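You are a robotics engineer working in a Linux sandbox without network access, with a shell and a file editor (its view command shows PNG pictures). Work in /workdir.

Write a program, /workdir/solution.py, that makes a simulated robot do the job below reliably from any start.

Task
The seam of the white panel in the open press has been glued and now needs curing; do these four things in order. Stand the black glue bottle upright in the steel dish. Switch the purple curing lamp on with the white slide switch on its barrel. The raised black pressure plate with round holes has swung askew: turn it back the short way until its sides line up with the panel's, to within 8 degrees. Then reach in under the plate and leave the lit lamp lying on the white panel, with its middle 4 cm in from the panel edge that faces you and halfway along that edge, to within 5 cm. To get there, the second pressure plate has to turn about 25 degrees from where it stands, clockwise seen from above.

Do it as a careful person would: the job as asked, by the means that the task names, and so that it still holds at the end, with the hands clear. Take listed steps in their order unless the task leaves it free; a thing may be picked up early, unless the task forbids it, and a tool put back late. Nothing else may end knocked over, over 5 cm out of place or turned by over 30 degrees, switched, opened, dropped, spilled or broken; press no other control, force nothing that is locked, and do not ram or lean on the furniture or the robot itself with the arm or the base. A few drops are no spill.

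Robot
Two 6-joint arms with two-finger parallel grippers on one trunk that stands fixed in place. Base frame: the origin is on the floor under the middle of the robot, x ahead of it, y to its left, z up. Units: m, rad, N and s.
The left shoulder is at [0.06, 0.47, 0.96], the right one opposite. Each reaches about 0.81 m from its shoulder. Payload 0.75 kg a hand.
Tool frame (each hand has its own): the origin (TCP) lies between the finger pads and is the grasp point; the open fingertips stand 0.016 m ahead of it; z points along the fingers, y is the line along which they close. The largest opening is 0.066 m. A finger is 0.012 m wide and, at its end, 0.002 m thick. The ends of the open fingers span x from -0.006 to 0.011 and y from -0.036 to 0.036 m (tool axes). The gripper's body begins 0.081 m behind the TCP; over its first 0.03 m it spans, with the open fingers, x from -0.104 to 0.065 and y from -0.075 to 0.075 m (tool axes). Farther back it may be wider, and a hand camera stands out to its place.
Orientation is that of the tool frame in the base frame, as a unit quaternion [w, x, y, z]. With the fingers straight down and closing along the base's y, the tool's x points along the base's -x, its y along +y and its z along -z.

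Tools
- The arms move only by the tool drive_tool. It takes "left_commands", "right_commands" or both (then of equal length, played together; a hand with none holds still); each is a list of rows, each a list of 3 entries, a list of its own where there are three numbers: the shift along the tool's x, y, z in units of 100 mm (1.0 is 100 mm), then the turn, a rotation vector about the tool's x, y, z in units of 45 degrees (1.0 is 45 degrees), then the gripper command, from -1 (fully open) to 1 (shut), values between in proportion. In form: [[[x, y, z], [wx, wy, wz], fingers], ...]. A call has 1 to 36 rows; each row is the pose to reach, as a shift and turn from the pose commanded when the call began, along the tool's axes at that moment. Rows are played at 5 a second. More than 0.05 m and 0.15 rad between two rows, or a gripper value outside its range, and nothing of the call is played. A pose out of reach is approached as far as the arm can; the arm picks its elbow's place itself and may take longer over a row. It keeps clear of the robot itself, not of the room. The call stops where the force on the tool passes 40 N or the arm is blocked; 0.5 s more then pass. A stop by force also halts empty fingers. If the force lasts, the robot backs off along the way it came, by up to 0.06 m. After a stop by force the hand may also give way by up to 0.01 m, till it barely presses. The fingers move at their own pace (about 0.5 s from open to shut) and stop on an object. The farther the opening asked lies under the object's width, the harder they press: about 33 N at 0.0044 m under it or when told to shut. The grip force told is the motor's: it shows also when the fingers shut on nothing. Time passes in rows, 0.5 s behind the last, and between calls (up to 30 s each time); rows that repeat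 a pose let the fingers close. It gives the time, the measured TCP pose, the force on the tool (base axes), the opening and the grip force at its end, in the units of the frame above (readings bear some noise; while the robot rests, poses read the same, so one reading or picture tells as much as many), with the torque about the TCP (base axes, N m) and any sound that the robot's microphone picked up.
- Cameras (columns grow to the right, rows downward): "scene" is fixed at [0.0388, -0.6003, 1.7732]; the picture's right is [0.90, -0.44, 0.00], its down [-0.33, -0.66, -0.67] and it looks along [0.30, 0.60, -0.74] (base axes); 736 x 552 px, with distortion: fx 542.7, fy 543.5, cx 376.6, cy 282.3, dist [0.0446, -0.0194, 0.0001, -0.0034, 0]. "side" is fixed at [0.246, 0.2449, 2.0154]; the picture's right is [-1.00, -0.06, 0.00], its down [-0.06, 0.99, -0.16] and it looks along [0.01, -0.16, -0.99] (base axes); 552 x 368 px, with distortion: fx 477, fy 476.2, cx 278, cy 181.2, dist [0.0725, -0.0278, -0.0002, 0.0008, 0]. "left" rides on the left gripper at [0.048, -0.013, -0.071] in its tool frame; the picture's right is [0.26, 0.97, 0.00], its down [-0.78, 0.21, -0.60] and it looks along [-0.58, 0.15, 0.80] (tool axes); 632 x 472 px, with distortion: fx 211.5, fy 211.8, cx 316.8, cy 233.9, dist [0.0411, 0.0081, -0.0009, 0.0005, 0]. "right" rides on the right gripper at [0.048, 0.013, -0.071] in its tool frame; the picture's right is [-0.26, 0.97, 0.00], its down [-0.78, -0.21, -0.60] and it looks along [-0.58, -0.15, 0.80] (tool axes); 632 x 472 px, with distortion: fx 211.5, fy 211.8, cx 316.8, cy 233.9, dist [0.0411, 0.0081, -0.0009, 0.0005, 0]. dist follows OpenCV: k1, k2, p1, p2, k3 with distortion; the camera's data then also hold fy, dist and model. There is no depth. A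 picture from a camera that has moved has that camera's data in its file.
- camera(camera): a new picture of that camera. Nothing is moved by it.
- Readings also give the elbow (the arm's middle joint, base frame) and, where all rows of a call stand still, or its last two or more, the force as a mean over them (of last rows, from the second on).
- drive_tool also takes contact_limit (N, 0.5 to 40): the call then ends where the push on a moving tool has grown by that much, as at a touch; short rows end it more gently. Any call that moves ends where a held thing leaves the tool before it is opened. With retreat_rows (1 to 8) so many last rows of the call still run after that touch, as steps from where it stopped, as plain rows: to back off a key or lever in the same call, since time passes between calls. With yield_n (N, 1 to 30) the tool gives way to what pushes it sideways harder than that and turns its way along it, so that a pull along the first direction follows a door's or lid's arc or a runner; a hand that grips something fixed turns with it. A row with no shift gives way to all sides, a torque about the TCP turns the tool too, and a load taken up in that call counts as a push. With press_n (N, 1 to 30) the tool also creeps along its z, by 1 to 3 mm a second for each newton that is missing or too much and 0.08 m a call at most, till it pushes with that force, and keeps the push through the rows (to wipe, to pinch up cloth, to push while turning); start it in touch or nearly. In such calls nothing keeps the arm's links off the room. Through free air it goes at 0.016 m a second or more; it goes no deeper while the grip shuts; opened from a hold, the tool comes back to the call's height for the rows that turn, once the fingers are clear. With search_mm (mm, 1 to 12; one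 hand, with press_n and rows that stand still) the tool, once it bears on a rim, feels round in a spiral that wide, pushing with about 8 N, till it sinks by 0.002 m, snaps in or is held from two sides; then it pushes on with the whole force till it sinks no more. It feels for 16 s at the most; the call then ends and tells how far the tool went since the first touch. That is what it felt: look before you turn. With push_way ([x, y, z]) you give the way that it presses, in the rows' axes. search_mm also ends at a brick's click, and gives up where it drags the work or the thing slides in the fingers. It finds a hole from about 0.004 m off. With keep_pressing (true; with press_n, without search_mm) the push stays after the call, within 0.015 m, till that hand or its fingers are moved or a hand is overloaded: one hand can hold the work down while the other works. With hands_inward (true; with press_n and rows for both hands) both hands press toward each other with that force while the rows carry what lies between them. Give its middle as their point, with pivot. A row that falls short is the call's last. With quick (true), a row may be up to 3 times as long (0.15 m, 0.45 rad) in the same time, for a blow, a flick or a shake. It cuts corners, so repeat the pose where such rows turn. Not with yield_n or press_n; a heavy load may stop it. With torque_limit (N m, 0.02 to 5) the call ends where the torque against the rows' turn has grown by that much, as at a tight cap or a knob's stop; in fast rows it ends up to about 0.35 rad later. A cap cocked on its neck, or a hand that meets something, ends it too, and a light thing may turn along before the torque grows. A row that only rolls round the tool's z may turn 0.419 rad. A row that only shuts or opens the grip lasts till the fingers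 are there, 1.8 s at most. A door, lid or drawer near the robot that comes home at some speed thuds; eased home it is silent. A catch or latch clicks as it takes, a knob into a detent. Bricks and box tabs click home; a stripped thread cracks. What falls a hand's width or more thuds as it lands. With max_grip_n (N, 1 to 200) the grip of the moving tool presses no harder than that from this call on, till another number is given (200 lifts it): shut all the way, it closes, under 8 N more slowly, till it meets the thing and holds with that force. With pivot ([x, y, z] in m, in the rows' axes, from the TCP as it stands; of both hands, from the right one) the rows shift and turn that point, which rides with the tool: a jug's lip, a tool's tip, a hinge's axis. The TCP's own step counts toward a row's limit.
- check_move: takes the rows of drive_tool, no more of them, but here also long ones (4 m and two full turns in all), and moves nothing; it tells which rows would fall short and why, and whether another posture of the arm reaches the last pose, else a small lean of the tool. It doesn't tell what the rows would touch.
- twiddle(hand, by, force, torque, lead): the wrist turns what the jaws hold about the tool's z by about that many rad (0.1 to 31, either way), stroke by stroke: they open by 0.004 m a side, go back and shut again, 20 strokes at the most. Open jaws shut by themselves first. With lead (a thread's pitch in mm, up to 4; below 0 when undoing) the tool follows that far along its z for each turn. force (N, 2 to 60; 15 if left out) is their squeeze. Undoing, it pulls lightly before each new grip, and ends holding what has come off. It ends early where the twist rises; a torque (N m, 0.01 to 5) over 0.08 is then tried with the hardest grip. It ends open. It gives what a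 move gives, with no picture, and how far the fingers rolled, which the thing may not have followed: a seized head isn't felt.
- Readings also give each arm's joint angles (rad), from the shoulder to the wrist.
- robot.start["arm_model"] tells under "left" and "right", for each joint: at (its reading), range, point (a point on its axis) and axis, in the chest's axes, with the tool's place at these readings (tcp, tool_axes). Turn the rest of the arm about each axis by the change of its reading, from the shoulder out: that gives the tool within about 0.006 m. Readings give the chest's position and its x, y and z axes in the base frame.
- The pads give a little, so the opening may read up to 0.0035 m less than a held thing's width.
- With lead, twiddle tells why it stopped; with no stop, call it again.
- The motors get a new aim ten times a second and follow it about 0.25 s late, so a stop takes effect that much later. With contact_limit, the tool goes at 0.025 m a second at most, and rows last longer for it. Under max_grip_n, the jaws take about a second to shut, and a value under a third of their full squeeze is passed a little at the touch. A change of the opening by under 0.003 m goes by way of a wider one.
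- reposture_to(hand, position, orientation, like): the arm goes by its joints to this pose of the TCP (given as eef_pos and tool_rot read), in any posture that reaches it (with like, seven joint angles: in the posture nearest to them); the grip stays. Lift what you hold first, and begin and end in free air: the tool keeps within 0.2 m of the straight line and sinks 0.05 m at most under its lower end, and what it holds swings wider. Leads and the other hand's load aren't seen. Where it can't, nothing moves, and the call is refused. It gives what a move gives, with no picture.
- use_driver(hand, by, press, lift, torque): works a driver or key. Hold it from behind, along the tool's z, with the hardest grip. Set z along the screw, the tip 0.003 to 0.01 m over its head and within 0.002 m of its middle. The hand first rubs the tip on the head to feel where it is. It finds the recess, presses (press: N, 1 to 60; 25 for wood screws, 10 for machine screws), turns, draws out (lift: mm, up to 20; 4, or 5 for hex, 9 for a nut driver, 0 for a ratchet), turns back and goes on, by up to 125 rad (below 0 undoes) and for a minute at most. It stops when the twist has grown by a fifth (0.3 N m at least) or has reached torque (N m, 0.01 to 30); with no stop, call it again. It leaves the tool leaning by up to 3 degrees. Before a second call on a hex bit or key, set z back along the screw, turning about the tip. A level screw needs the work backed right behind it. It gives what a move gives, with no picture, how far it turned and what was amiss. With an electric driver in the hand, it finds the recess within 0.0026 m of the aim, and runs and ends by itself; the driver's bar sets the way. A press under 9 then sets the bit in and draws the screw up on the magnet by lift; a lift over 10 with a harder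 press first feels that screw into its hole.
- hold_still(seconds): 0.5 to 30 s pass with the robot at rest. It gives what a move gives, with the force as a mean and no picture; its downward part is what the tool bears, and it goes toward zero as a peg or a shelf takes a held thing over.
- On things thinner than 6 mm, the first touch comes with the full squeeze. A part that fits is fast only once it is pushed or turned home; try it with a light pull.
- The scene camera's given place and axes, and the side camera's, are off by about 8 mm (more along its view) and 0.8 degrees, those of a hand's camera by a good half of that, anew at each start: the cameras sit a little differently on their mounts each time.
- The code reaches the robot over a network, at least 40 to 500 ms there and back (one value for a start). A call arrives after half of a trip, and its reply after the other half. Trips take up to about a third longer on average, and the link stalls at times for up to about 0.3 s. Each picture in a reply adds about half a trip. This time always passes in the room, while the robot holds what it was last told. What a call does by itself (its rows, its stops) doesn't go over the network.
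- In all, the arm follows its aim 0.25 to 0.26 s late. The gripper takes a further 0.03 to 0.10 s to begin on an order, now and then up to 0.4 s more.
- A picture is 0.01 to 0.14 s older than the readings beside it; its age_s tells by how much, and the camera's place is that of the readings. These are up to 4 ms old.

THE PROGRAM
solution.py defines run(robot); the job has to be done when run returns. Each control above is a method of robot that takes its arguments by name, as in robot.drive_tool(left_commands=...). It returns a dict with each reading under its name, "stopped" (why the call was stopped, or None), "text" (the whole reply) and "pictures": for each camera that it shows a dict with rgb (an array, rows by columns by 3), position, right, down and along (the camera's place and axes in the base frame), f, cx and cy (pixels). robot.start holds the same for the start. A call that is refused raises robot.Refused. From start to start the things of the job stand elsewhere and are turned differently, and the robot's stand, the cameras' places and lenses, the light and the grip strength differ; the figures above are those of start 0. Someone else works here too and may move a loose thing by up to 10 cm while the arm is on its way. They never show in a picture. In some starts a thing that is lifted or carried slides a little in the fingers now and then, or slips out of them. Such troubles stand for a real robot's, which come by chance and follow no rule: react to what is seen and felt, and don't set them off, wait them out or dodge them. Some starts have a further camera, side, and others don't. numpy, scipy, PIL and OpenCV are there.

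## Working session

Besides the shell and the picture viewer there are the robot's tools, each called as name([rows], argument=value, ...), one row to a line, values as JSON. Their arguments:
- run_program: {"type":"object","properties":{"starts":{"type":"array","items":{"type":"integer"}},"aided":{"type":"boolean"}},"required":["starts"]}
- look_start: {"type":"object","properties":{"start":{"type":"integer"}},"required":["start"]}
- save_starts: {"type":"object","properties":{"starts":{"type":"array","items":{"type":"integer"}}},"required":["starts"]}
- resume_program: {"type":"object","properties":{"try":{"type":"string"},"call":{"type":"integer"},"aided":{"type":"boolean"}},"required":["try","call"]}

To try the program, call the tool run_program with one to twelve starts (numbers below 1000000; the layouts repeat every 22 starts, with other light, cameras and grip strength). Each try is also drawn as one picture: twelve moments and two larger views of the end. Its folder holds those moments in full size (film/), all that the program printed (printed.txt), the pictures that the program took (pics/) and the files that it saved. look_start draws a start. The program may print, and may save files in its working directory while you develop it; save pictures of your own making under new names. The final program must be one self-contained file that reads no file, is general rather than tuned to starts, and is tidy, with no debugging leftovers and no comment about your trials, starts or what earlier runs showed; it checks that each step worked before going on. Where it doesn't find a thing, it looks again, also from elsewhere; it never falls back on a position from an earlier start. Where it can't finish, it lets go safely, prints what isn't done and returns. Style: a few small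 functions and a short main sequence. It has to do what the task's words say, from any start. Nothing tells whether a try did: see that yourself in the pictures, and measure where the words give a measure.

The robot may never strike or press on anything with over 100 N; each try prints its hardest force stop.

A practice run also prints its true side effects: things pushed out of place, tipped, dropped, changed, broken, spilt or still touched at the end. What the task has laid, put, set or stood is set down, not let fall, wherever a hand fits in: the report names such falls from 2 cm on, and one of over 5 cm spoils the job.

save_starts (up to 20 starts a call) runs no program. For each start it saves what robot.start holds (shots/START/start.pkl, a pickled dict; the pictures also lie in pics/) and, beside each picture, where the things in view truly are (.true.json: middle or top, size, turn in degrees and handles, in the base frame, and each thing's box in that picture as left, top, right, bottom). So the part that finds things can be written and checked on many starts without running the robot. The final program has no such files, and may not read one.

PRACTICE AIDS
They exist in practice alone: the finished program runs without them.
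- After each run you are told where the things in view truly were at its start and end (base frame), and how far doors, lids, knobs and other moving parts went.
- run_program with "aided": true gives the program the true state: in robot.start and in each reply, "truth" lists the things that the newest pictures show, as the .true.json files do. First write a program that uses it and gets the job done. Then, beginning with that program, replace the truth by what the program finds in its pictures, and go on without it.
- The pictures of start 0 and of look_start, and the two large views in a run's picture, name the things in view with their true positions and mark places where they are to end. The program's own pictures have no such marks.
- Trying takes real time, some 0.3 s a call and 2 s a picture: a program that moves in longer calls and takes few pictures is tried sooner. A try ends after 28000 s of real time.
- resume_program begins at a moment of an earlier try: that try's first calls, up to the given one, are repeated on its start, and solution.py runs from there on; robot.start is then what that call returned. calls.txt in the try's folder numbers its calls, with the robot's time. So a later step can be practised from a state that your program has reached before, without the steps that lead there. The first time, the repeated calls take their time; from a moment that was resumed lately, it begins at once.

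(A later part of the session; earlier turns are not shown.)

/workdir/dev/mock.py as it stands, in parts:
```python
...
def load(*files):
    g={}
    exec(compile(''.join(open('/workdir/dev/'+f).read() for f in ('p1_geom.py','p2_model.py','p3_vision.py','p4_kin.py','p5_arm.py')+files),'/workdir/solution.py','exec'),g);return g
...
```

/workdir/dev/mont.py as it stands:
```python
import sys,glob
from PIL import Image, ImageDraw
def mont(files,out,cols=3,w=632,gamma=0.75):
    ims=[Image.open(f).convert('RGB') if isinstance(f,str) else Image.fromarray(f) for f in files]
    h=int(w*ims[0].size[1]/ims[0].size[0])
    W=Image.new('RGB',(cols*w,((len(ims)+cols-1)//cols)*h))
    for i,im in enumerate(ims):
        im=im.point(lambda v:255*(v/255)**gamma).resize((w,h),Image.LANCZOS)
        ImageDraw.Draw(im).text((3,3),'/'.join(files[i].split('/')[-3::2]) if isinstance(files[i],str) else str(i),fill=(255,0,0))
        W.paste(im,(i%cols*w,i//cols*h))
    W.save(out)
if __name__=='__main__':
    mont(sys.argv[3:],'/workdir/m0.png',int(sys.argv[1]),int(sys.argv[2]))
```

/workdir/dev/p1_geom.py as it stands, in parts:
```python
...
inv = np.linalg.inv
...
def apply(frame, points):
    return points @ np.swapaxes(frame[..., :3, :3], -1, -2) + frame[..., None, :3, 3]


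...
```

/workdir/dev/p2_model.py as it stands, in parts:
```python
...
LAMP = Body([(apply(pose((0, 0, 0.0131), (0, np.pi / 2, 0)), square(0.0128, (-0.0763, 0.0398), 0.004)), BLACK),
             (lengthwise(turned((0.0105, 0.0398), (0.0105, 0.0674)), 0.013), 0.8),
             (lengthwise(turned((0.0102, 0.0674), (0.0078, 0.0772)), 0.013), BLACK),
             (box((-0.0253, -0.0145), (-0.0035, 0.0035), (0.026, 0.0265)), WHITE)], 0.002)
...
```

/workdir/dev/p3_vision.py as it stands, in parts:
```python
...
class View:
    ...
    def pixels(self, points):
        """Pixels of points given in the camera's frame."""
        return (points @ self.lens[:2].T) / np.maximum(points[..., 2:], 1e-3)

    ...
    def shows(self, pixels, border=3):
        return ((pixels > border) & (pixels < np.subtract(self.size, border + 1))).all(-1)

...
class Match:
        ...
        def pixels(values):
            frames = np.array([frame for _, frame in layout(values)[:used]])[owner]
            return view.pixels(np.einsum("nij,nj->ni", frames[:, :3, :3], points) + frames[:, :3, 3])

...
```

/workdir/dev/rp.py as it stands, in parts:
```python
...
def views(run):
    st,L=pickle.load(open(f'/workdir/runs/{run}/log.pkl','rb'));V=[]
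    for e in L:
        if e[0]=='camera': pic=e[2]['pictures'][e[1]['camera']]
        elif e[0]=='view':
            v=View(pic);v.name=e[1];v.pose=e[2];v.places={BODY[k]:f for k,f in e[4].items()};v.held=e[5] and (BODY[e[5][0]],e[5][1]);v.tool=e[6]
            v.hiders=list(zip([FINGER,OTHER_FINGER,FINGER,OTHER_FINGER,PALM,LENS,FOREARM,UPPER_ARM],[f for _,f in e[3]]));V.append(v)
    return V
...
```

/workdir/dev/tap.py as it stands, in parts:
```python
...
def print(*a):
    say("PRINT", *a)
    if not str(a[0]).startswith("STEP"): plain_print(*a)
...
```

View /workdir/runs/010_start6/film.png

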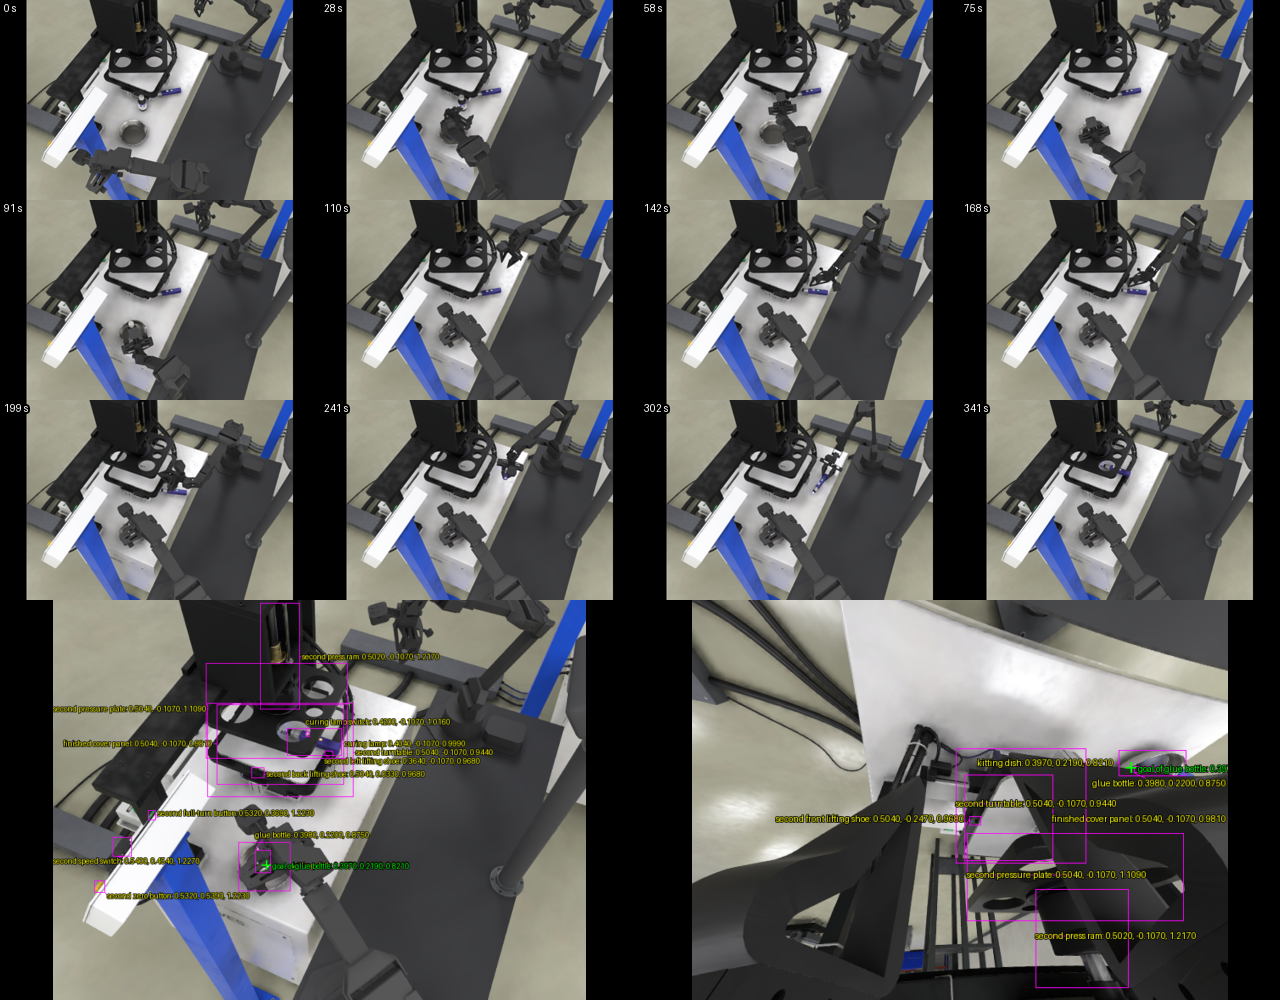

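```bash
cd /workdir/dev; export OMP_NUM_THREADS=1 OPENBLAS_NUM_THREADS=1; cat > /tmp/a.py <<'E'
import pickle,numpy as np
st,L=pickle.load(open('/workdir/runs/010_start6/log.pkl','rb'))
C=[e for e in L if e[0]=='drive_tool']
k=[i for i,e in enumerate(C) if e[2]['stopped'] and '53 N' in e[2]['stopped']][0]
np.set_printoptions(linewidth=200,suppress=True,precision=3)
for e in C[k-9:k+4]:
    rows=e[1].get('right_commands') or e[1].get('left_commands');r=e[2]
    print(len(rows),np.round(rows[-1][0],3),np.round(rows[-1][1],3),round(rows[-1][2],2),'|',r['t'],r['right_eef_pos'],r['right_contact_force'],r['right_moment'],r['right_opening'],r['right_joint angles'])
print(C[k][2]['text'])
E
python3 /tmp/a.py
```

```text
24 [ 0.241  0.403 -0.873] [ 0.148 -0.274  1.98 ] 1.0 | 241.2 [0.2622, -0.1981, 0.9178] [9.0, 13.1, -2.1] [-0.16, 0.19, 0.12] 0.0254 [0.888, -0.101, 0.0, 2.211, 0.105, 0.768, -0.965]
24 [ 0.886 -0.074 -1.31 ] [ 0.255 -0.112  1.24 ] 1.0 | 246.9 [0.2741, -0.3154, 1.028] [10.3, 7.6, 5.4] [-0.15, 0.41, 0.04] 0.0254 [0.572, -0.586, 0.0, 2.267, 0.08, 1.038, -0.234]
6 [ 0.332 -0.328  0.175] [0.073 0.059 0.499] 1.0 | 249.1 [0.281, -0.3551, 1.0001] [10.6, 5.6, 3.9] [0.01, 0.16, 0.01] 0.0254 [0.426, -0.595, 0.0, 2.354, 0.08, 1.009, 0.021]
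23 [-0.092  0.594  0.885] [-0.309  0.332  1.875] 1.0 | 255.8 [0.2955, -0.2792, 0.9324] [2.4, -2.2, 6.5] [-0.02, 0.27, 0.17] 0.0254 [0.428, -0.297, 0.0, 2.435, 0.627, 0.709, 1.049]
14 [-0.237 -0.361  0.843] [ 0.128 -0.001  1.07 ] 1.0 | 260.9 [0.2869, -0.2716, 0.8354] [-9.6, -6.8, 2.5] [0.07, 0.34, 0.18] 0.0254 [0.438, 0.033, 0.0, 2.513, 0.991, 0.52, 1.443]
1 [-0.046  0.036  0.031] [-0.002 -0.012 -0.001] 1.0 | 262.9 [0.2886, -0.2729, 0.8299] [-10.4, -4.1, 4.2] [0.11, 0.46, 0.18] 0.0254 [0.436, 0.056, 0.0, 2.506, 0.988, 0.511, 1.438]
2 [-0.089 -0.049  0.052] [ 0.013 -0.011  0.015] 1.0 | 264.3 [0.2882, -0.2744, 0.8243] [2.8, 0.9, 6.6] [0.07, 0.38, 0.23] 0.0254 [0.435, 0.073, 0.0, 2.515, 1.028, 0.499, 1.391]
2 [-0.021  0.014  0.045] [-0.004  0.002  0.009] 1.0 | 265.6 [0.2894, -0.2736, 0.8224] [-1.4, -0.8, 13.4] [-0.05, 0.27, 0.25] 0.0254 [0.433, 0.082, 0.0, 2.517, 1.061, 0.489, 1.367]
1 [-0.027 -0.003  0.043] [ 0.004 -0.006 -0.007] 1.0 | 266.9 [0.2909, -0.2726, 0.8222] [-6.4, -4.8, 22.6] [0.07, 0.17, 0.16] 0.0254 [0.433, 0.086, 0.0, 2.517, 1.087, 0.483, 1.335]
4 [0. 0. 0.] [-0.  0. -0.] -0.45 | 268.1 [0.2874, -0.2727, 0.8204] [-3.1, -3.6, 1.8] [0.21, 0.17, 0.15] 0.0402 [0.438, 0.089, 0.0, 2.522, 1.082, 0.487, 1.337]
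8 [ 0.252 -0.031 -0.397] [-0.001  0.018 -0.012] -0.45 | 270.6 [0.2851, -0.273, 0.859] [-2.2, 1.3, -12.4] [-0.06, -0.38, -0.26] 0.048 [0.436, -0.051, 0.0, 2.492, 0.841, 0.595, 1.618]
4 [0. 0. 0.] [ 0.  0. -0.] -1.0 | 272.6 [0.286, -0.2734, 0.86] [0.9, 0.3, -10.1] [-0.09, -0.22, -0.06] 0.0659 [0.436, -0.052, 0.0, 2.487, 0.829, 0.599, 1.627]
12 [-0.28   0.098 -0.492] [-0.015  0.636 -0.011] -1.0 | 276.1 [0.2908, -0.3197, 0.8988] [3.6, 2.1, 7.3] [-0.39, 0.0, -0.15] 0.0659 [-0.079, -0.063, 0.0, 2.677, 1.4, 1.021, 0.672]
t: 268.1
left_eef_pos: [0.2629, 0.359, 1.1572]
left_tool_rot: [0.074, 0.218, 0.973, -0.02]
left_contact_force: [0.0, 0.4, -0.1]
left_mean force: [0.71, -0.02, -0.28]
left_moment: [0.02, 0.01, 0.04]
left_opening: 0.0659
left_grip_force: 0.0
left_joint angles: [0.504, -0.468, 0.0, 1.698, -0.003, 1.759, 0.063]
left_elbow: [-0.012, 0.5098, 1.255]
right_eef_pos: [0.2874, -0.2727, 0.8204]
right_tool_rot: [-0.182, 0.778, 0.576, 0.173]
right_contact_force: [-3.1, -3.6, 1.8]
right_mean force: [-7.01, -5.21, 22.23]
right_moment: [0.21, 0.17, 0.15]
right_opening: 0.0402
right_grip_force: 0.0
right_joint angles: [0.438, 0.089, 0.0, 2.522, 1.082, 0.487, 1.337]
right_elbow: [0.1381, -0.4338, 1.254]
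right joints allow a turn about the tool's z of: [1.745, -4.363]
chest position: [-0.0, 0.0, 0.96]
chest axes: [[1.0, 0.0, 0.0], [0.0, 1.0, 0.0], [0.0, 0.0, 1.0]]
stops so far: 1, the hardest at 53 N
stopped in row 1 (right hand): the force on the tool passed its limit at 53 N (the readings are from after the stop); the commanded pose is now the measured one
```

```bash
cd /workdir; cat runs/010_start5/say.txt | cut -c1-160 | grep -v "^left_\|^right_\|    dish\|    bottle\|    plate\|^push\|^route" | awk '/the lamp lies/{f=1} f'
```

```text
PRINT STEP the lamp lies on the panel
look 21 r [-0.289 -0.31   1.018] [59. 65. -2.] d 3.5 0.7 200 0.72
    lamp [113  38]
  seen lamp [-0.229 -0.213  0.8  ] -80.1 1.0
  seen plate [0. 0. 0.] 1.9 1.0
plan right 18 [-0.239 -0.154  0.819] [-80.  44.   0.] to [-0.098  0.     0.986] 0
look 22 r [-0.238 -0.125  0.845] [-81.  44.  -1.] d 0.0 0.0 31 0.33
    lamp [-21]
    lamp [-12 -22 -24 -34 -35 -49]
PRINT Setback: the thing is not in front of the hand.
PRINT STEP the lamp lies on the panel
look 23 r [-0.29  -0.117  0.939] [-62.  51.  -1.] d 3.9 0.9 91 0.8
    lamp [48 -1]
  seen lamp [-0.228 -0.215  0.801] -80.9 1.0
plan right 18 [-0.238 -0.156  0.82 ] [-81.  44.  -0.] to [-0.098  0.     0.986] 0
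look 24 r [-0.241 -0.124  0.859] [-81.  45.  -0.] d 5.5 0.6 69 0.66
    lamp [64]
  seen lamp [-0.228 -0.217  0.803] -80.4 1.0
settle 2 1.4 [ 3. 18. 10.  2.  5.  2.]
settle 1 1.6 [ 3. 18. 10.  3.  5.  2.]
grip 0.0254
look 25 r [-0.239 -0.159  0.83 ] [-80.  44.   1.] d 0.3 0.2 32 0.78
hand 22.67 [ 0.34 -0.72 -0.86 -0.62 -2.91 -0.12]
look 26 r [-0.222 -0.102  1.035] [-25.  44.  -1.] d 2.9 1.0 68 0.86
hand 7.64 [-1.64  1.13 -1.39 -0.29 -3.49  0.07]
look 27 r [-0.152  0.002  1.021] [-1. 47. -1.] d 1.0 0.5 68 0.81
hand 42.84 [ 0.4   0.24  0.11 -0.81  3.1   0.16]
settle 3 2.3 [ 2. 18.  3.  2.  6.  1.]
down [ 0.4 -0.4 16.7] 10
PRINT Setback: something is in the way under the thing.
look 28 r [-0.159  0.     1.019] [-2. 44. -2.] d 1.0 0.2 70 0.78
hand 13.53 [ 0.15 -0.06  1.97  0.35  6.06  0.18]
look 29 r [-0.244 -0.28   1.024] [57. 44.  6.] d 6.6 1.1 97 0.65
hand 4.45 [ 1.92 -0.12  1.42 -0.01  7.77  0.47]
  seen bottle [-0.03  -0.182  0.823] 120.4 -0.0
look 30 r [-0.188 -0.333  0.895] [83. 57.  7.] d 1.2 0.1 50 0.47
hand 22.93 [ 0.8   0.23  4.25 -0.29 11.48 -0.54]
look 31 r [-0.146 -0.384  0.836] [87. 33. -1.] d 1.9 0.3 52 0.54
hand 24.6 [-0.22 -0.13  2.28 -0.01  3.31  0.01]
settle 1 1.2 [ 2. 18.  3.  2.  6.  1.]
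down [ 1.6  0.8 -3.6] 8
PRINT STEP the lamp lies on the panel
look 32 r [-0.135 -0.399  0.918] [100.  50.   1.] d 2.1 0.5 115 0.65
    lamp [113  56]
  seen lamp [-0.151 -0.318  0.798] 88.4 1.0
plan right 21 [-0.152 -0.378  0.817] [89. 40.  1.] to [-0.098  0.     0.986] 0
look 33 r [-0.149 -0.415  0.848] [88. 40. -0.] d 0.7 0.3 65 0.54
    lamp [ 77 -53]
  seen lamp [-0.148 -0.32   0.802] 88.4 1.0
settle 1 2.0 [ 2. 18.  3.  2.  6.  1.]
settle 1 1.4 [ 2. 18.  3.  2.  6.  1.]
grip 0.0254
look 34 r [-0.151 -0.38   0.829] [89. 40. -0.] d 0.8 0.2 55 0.65
hand 22.0 [-0.38 -0.08 -1.27  0.02  1.21  0.37]
look 35 r [-0.147 -0.269  1.015] [22. 45. -3.] d 3.2 0.5 52 0.62
hand 8.8 [ 0.54  0.24 -0.01  0.19 -0.2  -0.15]
look 36 r [-0.222 -0.063  1.03 ] [10. 38. -5.] d 3.0 0.3 133 0.78
hand 19.47 [ 0.09 -0.01  1.6   0.42  2.33 -0.52]
look 37 r [-1.560e-01 -1.000e-03  1.018e+00] [-1. 39. -1.] d 1.0 0.3 81 0.82
hand 17.04 [ 0.44 -0.06  0.39 -0.51  2.32  0.23]
settle 0 2.6 [ 2. 18.  3.  2.  6.  1.]
down [ 1.5 -0.4 -0.6] 9
look 38 r [-0.194 -0.     1.018] [-1. 39. -2.] d 0.4 0.1 121 0.82
    lamp [ 39 -28]
  seen lamp [-0.099 -0.001  0.986] -1.2 1.0
  seen bottle [-0.071 -0.263  0.823] -125.9 -0.0
```

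```bash
cd /workdir/dev; export OMP_NUM_THREADS=1 OPENBLAS_NUM_THREADS=1; python3 rp.py 010_start5 22 25 26 27 28 29 30 31 37
```

```text
(no output)
```

View /workdir/m0.png

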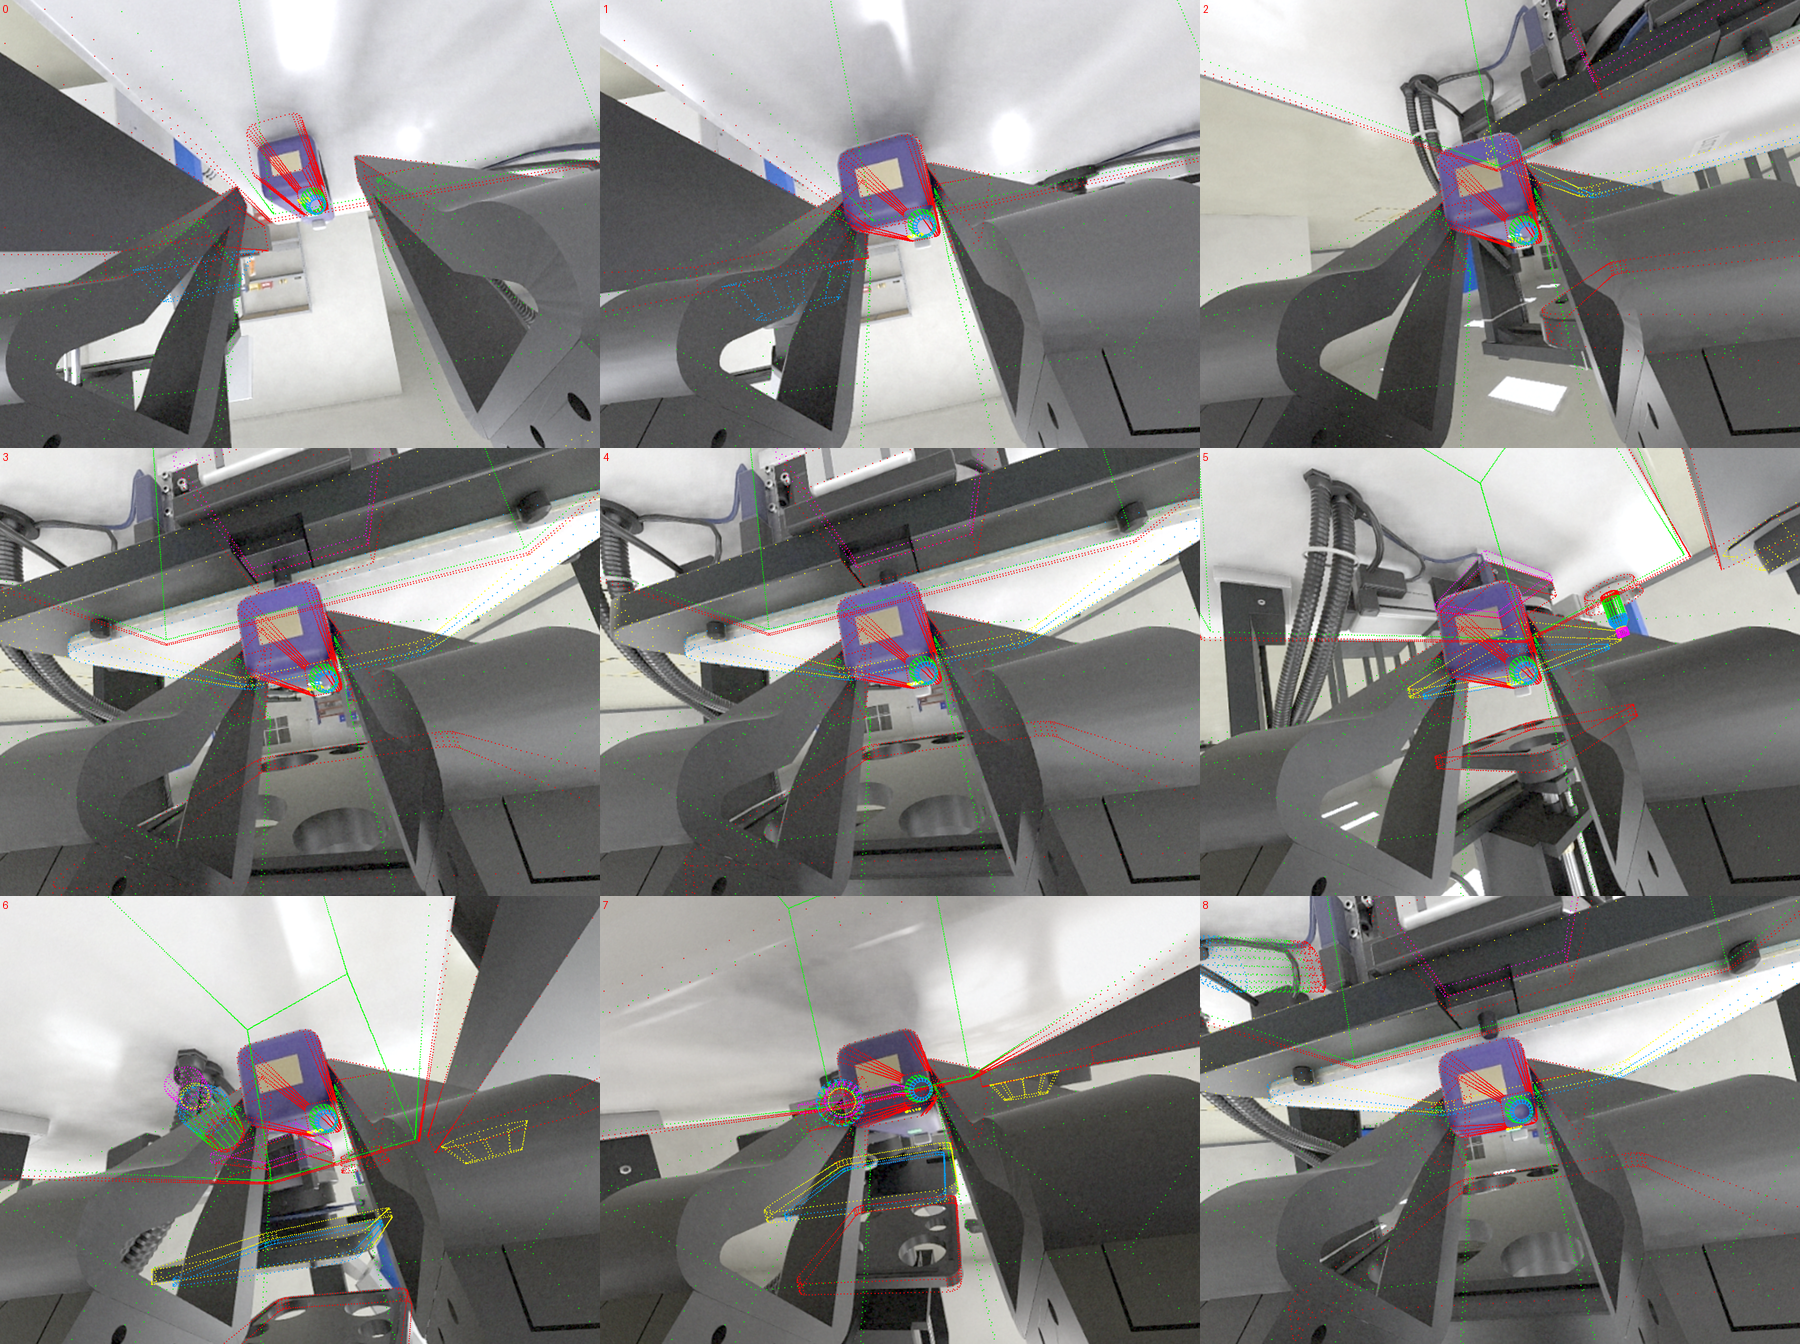

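```bash
cd /workdir/dev; export OMP_NUM_THREADS=1 OPENBLAS_NUM_THREADS=1; cat > /tmp/a.py <<'E'
import sys;sys.path.insert(0,'/workdir/dev')
from rp import *
out=[]
for run,I in (('010_start5',[22,26,29]),('010_start2',[10,13,19]),('010_start4',[9,10]),('010_start6',[21,22,27,29])):
    V=views(run)
    for i in I:
        v=V[i];f=v.held[1] if v.held else v.places[LAMP]
        px=v.pixels(apply(inv(v.pose)@f,LAMP.skin));px=px[v.shows(px)];c=(px.max(0)+px.min(0))/2;r=np.ptp(px,axis=0).max()*.6+15;sc=110/r
        A=np.array([[sc,0,110-c[0]*sc],[0,sc,110-c[1]*sc]])
        R,G,B=cv2.split(cv2.GaussianBlur(v.rgb,(0,0),.8))
        t1=B-G;t2=np.minimum(B-G,3*(R-.7*G))/np.sqrt(B+G+.1)
        w=lambda im:cv2.warpAffine(im,A,(220,220),flags=cv2.INTER_CUBIC)
        g=lambda t:np.dstack([w((255*np.clip(.15+t*2.5,0,1)).astype(np.uint8))]*3)
        out.append(np.hstack([w((255*np.clip(v.rgb/1.1,0,1)**.7).astype(np.uint8)),g(t1),g(t2)]))
mont(out,'/workdir/m0.png',2,660,1)
E
python3 /tmp/a.py
```

```text
(no output)
```

View /workdir/m0.png

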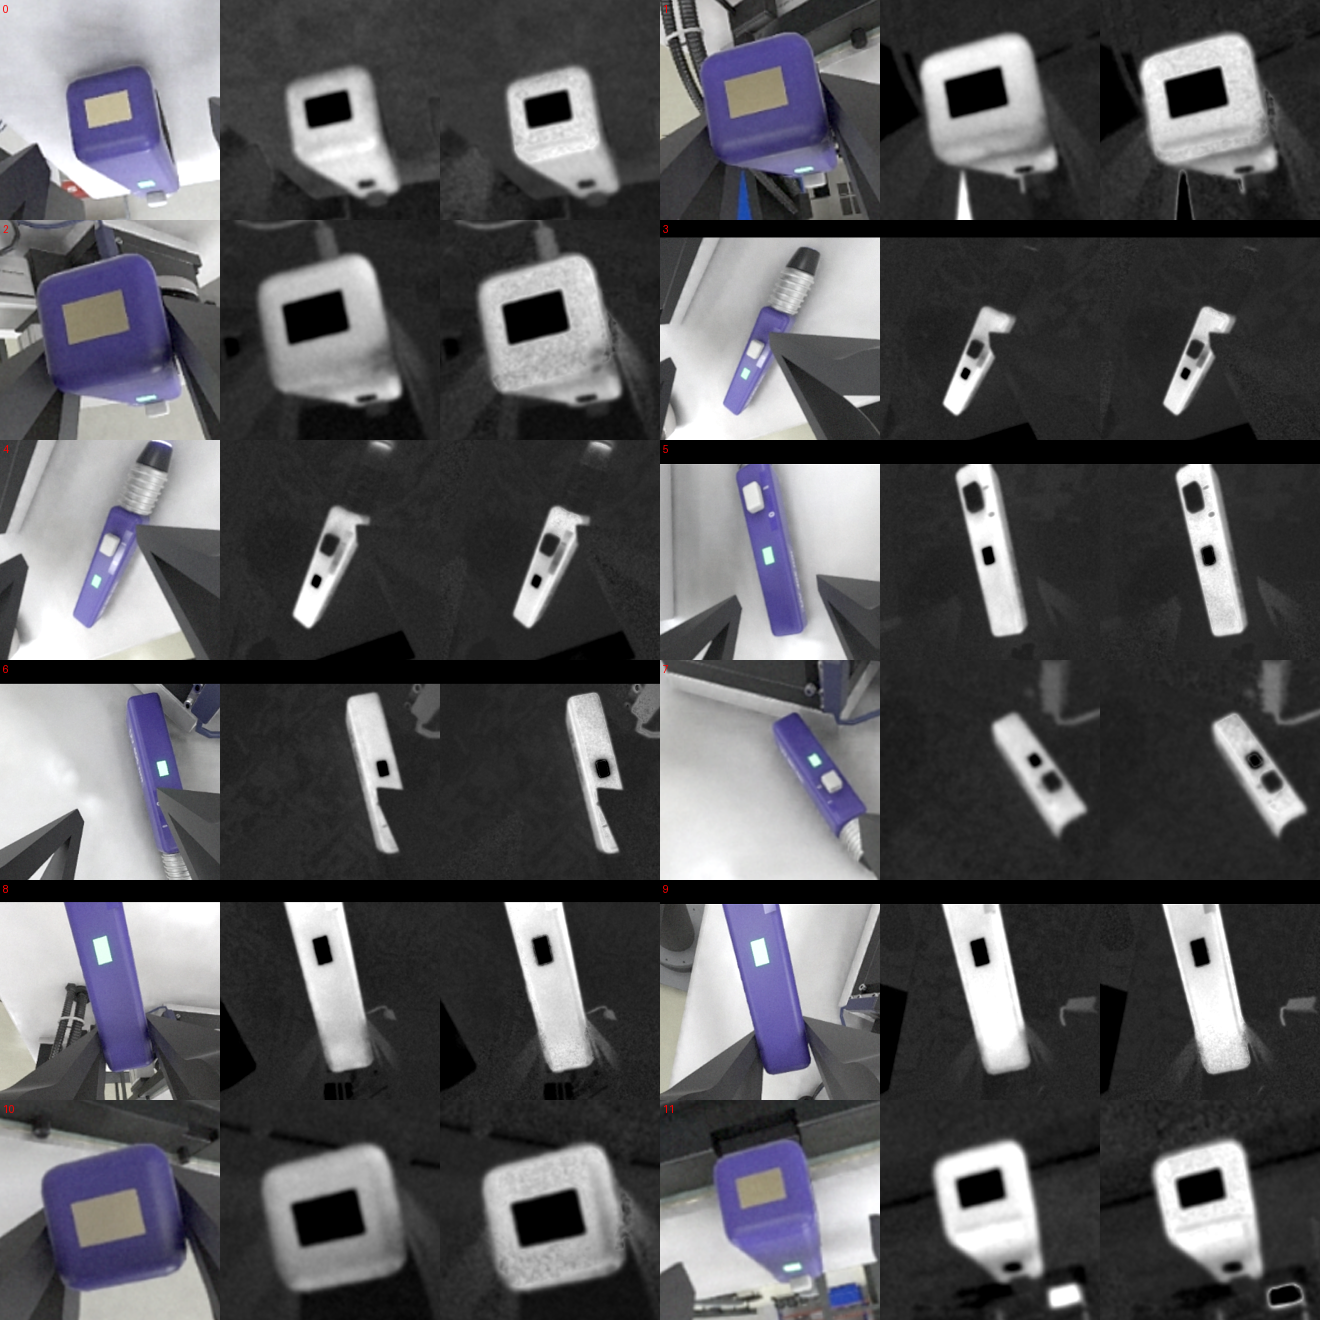

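```bash
cd /workdir/dev; export OMP_NUM_THREADS=1 OPENBLAS_NUM_THREADS=1; cat > fl.py <<'E'
# fl.py RUN N : the drive calls before each "down" line (N of them)
import pickle,sys,numpy as np
np.set_printoptions(linewidth=200,suppress=True,precision=3)
st,L=pickle.load(open(f'/workdir/runs/{sys.argv[1]}/log.pkl','rb'));n=int(sys.argv[2]);C=[]
for e in L:
    if e[0]=='drive_tool': C.append(e)
    if e[0]=='say' and e[1].startswith('down') and (len(sys.argv)<4 or sys.argv[3] in e[1]):
        print(e[1])
        for c in C[-n:]:
            h='right' if 'right_commands' in c[1] else 'left';rows=c[1][h+'_commands'];r=c[2]
            print('  ',len(rows),np.round(np.array(rows[-1][0])*100,1),'|',r[h+'_eef_pos'],r[h+'_contact_force'],r[h+'_moment'],np.delete(r[h+'_joint angles'],2))
E
python3 fl.py 010_start5 8
```

```text
down [ 3.2 -0.4  0.9] 9
   1 [2.7 0.7 4.2] | [0.3998, 0.3934, 0.9135] [0.9, -1.9, 5.3] [0.17, 0.17, 0.24] [ 0.604  0.082  2.171 -0.852  1.044  2.058]
   1 [ 3.1 -0.6  3.9] | [0.4003, 0.3933, 0.9084] [1.5, -2.0, 4.4] [0.21, 0.17, 0.29] [ 0.604  0.094  2.175 -0.859  1.033  2.072]
   1 [ 3.2 -0.   3.9] | [0.4005, 0.3924, 0.9041] [1.1, -2.8, 4.7] [0.15, 0.19, 0.28] [ 0.604  0.099  2.187 -0.873  1.009  2.094]
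   1 [2.9 1.  4. ] | [0.4002, 0.395, 0.8974] [-1.4, 0.8, 4.4] [0.18, 0.15, 0.22] [ 0.597  0.113  2.196 -0.881  0.997  2.108]
   1 [ 5.  -1.6  2.3] | [0.3993, 0.3936, 0.8917] [-3.8, 1.8, 3.0] [0.19, 0.16, 0.28] [ 0.604  0.133  2.196 -0.883  0.997  2.129]
   1 [ 2.9 -1.4  4.1] | [0.402, 0.3919, 0.8884] [2.4, -0.5, 4.1] [0.19, 0.16, 0.29] [ 0.606  0.145  2.196 -0.902  0.981  2.149]
   1 [2.8 2.6 4. ] | [0.4028, 0.3921, 0.8878] [1.1, -5.1, 12.2] [0.22, 0.28, 0.27] [ 0.606  0.145  2.201 -0.915  0.976  2.149]
   1 [4.5 3.1 3.2] | [0.4033, 0.3923, 0.8875] [1.9, -6.2, 16.7] [0.46, 0.07, 0.1] [ 0.602  0.145  2.201 -0.915  0.97   2.152]
down [1.2 1.4 4.5] 9
   24 [-61.1 -12.7 -25.9] | [0.3073, -0.1706, 0.8144] [9.6, 11.0, -9.1] [0.07, -0.39, -0.08] [0.737 0.288 2.164 0.616 0.503 1.892]
   9 [-12.3 -28.  -17.6] | [0.2774, -0.1871, 0.8269] [11.5, 9.9, -9.9] [-0.13, -0.17, -0.02] [0.663 0.222 2.265 0.871 0.625 1.312]
   4 [1.  3.6 0.4] | [0.2761, -0.1898, 0.8237] [-0.4, -2.4, -11.8] [-0.03, 0.35, 0.13] [0.698 0.215 2.26  0.745 0.593 1.436]
   1 [-3.9 -2.1 10.9] | [0.2784, -0.1868, 0.8242] [-10.0, -9.2, 1.4] [-0.05, 0.12, 0.04] [0.7   0.216 2.258 0.764 0.581 1.421]
   1 [-6.  -6.6  4.8] | [0.2768, -0.1879, 0.8206] [-1.0, -1.6, 2.8] [0.0, -0.09, -0.06] [0.703 0.227 2.257 0.75  0.583 1.436]
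   1 [-4.8 -1.5  5. ] | [0.275, -0.1891, 0.815] [2.6, 3.7, 4.6] [-0.14, 0.3, 0.24] [0.698 0.243 2.262 0.784 0.578 1.401]
   1 [-0.4 -0.5  5.4] | [0.2766, -0.187, 0.8142] [1.2, -3.3, 18.2] [-0.31, 0.49, 0.23] [0.7   0.246 2.264 0.801 0.564 1.386]
   1 [-2.6 -0.9  4.3] | [0.2767, -0.1864, 0.8146] [-1.2, -7.4, 25.7] [-0.32, 0.65, 0.3] [0.7   0.246 2.265 0.813 0.56  1.365]
down [1.9 2.4 2.3] 19
   4 [0. 0. 0.] | [0.2815, -0.1723, 0.885] [-7.8, -9.3, -0.5] [0.2, -0.15, -0.05] [0.859 0.178 1.962 0.162 0.977 2.405]
   3 [-9.  -2.3 32.2] | [0.2796, -0.1737, 0.8571] [3.3, 2.7, 7.0] [-0.2, 0.33, -0.01] [0.864 0.23  1.998 0.162 0.899 2.382]
   1 [ 0.7 -0.6  5.1] | [0.2778, -0.173, 0.8516] [2.5, 2.5, 6.7] [-0.2, 0.24, 0.05] [0.873 0.237 2.009 0.159 0.876 2.398]
   1 [-1.   3.1  4.5] | [0.2793, -0.1734, 0.8472] [-0.7, 0.7, 7.2] [-0.12, -0.01, 0.05] [0.862 0.248 2.012 0.176 0.862 2.389]
   1 [ 0.  -1.2  5.4] | [0.2796, -0.173, 0.8468] [0.1, -3.4, 19.3] [-0.16, 0.33, -0.04] [0.867 0.248 2.012 0.162 0.857 2.388]
   1 [ 0.5 -2.   5. ] | [0.2803, -0.1702, 0.8469] [-2.7, -7.9, 20.8] [0.0, -0.17, -0.03] [0.871 0.25  2.014 0.168 0.843 2.388]
   1 [-5.8  0.1  4.2] | [0.2804, -0.1702, 0.8469] [-4.5, -5.7, 24.5] [0.34, -0.42, -0.03] [0.867 0.25  2.012 0.176 0.845 2.384]
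   1 [-3.8 -0.9  4.7] | [0.2805, -0.1704, 0.8469] [-7.1, -9.3, 30.5] [0.3, -0.05, -0.13] [0.867 0.25  2.012 0.173 0.845 2.388]
down [ 0.4 -0.4 16.7] 10
   1 [-7.5  0.1 -7.1] | [0.274, -0.1192, 0.833] [3.6, 11.0, -10.6] [0.47, 0.08, 0.04] [ 1.22   0.881  1.187 -0.429  1.84   2.67 ]
   15 [-105.3   32.2 -168.7] | [0.2898, -0.0601, 1.0404] [-4.2, -21.8, -6.5] [-0.17, 0.26, -0.28] [ 1.374  0.473  1.192 -0.826  1.716  1.785]
   8 [ -4.1 119.2  28.8] | [0.3607, 0.0397, 1.0215] [-9.9, -29.9, -8.5] [-0.28, 0.01, -0.32] [ 1.274  0.744  0.75  -0.766  1.478  1.292]
   2 [ -4.2  -4.7 -16.3] | [0.3546, 0.0395, 1.0132] [10.6, 35.9, 2.8] [-0.21, 0.31, -0.24] [ 1.297  0.735  0.82  -0.826  1.457  1.344]
   1 [-8.2 -2.6 -6. ] | [0.3539, 0.0382, 1.017] [0.8, -0.8, -10.8] [0.23, 0.02, 0.29] [ 1.299  0.73   0.82  -0.827  1.464  1.346]
   1 [-6.3 -0.1 -1.9] | [0.3562, 0.0377, 1.0237] [0.2, -1.4, -10.6] [0.2, -0.15, 0.22] [ 1.295  0.726  0.803 -0.827  1.47   1.346]
   1 [20.6  7.  16.7] | [0.3566, 0.041, 1.025] [0.0, 3.0, 2.5] [-0.29, 0.1, -0.32] [ 1.293  0.724  0.801 -0.824  1.454  1.347]
   1 [ 5.5 -3.1  1.1] | [0.3553, 0.0393, 1.0235] [2.5, 6.0, 3.8] [0.23, -0.06, 0.3] [ 1.295  0.724  0.805 -0.824  1.463  1.351]
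down [ 1.6  0.8 -3.6] 8
   16 [ 60.4 -51.4  19.3] | [0.3512, -0.3348, 0.8388] [-11.1, 1.9, 4.2] [-0.5, -0.08, -0.06] [-0.124  0.396  2.321  1.22   1.138 -2.686]
   2 [-1.7  4.6 -2.1] | [0.3476, -0.3357, 0.8417] [-8.8, 1.9, 5.2] [-0.47, -0.07, -0.01] [-0.15   0.426  2.32   1.232  1.204 -2.735]
   1 [6.4 0.2 2.8] | [0.3483, -0.3361, 0.8378] [-4.8, -0.7, 4.8] [0.25, 0.04, 0.16] [-0.15   0.436  2.32   1.239  1.192 -2.742]
   1 [3.6 0.9 3.1] | [0.3461, -0.3354, 0.8314] [-11.4, -0.1, 6.1] [-0.13, 0.02, 0.0] [-0.148  0.461  2.32   1.241  1.19  -2.761]
   1 [ 4.9 -1.8  1.3] | [0.3475, -0.3347, 0.8297] [-9.6, 0.8, 13.0] [-0.2, 0.2, 0.07] [-0.148  0.469  2.318  1.253  1.19  -2.77 ]
   1 [4.9 0.2 1.3] | [0.3481, -0.3339, 0.8248] [-10.7, 3.7, 12.6] [-0.02, 0.22, 0.17] [-0.147  0.492  2.313  1.264  1.19  -2.794]
   1 [5.3 1.7 1. ] | [0.3483, -0.3346, 0.823] [-12.1, 4.7, 17.7] [-0.25, 0.08, -0.36] [-0.147  0.497  2.307  1.257  1.189 -2.791]
   1 [4.5 2.7 2. ] | [0.3486, -0.3345, 0.8228] [-2.2, 0.5, 26.4] [-0.29, 0.42, 0.15] [-0.148  0.499  2.307  1.26   1.189 -2.803]
down [ 1.5 -0.4 -0.6] 9
   4 [-7.5 12.4  6.8] | [0.3621, -0.228, 1.0127] [-8.0, -11.5, -6.4] [0.24, 0.06, 0.12] [ 0.862 -0.255  2.199 -0.674  0.614  0.86 ]
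   18 [-40.2 216.2 -17.8] | [0.2906, -0.0213, 1.0332] [-3.2, -19.1, -4.1] [-0.14, 0.16, -0.34] [ 1.407  0.298  1.536 -0.988  1.187  1.477]
   10 [-37.5  41.2  66.6] | [0.356, 0.0379, 1.0206] [-7.1, -28.9, -7.3] [0.19, -0.12, 0.28] [ 1.314  0.693  0.918 -0.923  1.4    1.424]
   1 [ -8.7   1.5 -10.9] | [0.3555, 0.0422, 1.0162] [7.3, 29.2, 1.1] [-0.3, -0.04, -0.25] [ 1.314  0.693  0.932 -0.922  1.37   1.445]
   1 [ 4.1 -2.8  1.7] | [0.3536, 0.0412, 1.012] [7.7, 27.6, 0.4] [0.16, 0.22, 0.2] [ 1.318  0.693  0.946 -0.923  1.368  1.449]
   1 [ 1.7 -2.5  5.9] | [0.3546, 0.0388, 1.007] [6.0, 28.2, 1.6] [-0.21, 0.28, -0.31] [ 1.316  0.691  0.967 -0.932  1.365  1.475]
   1 [20.5  3.2 15.1] | [0.3563, 0.0391, 1.0064] [2.7, 20.3, 12.3] [-0.17, 0.18, -0.3] [ 1.314  0.691  0.976 -0.941  1.354  1.478]
   1 [6.4 2.1 0. ] | [0.3564, 0.0391, 1.0065] [4.0, 18.7, 13.0] [-0.29, 0.18, -0.32] [ 1.316  0.691  0.977 -0.946  1.353  1.484]
```

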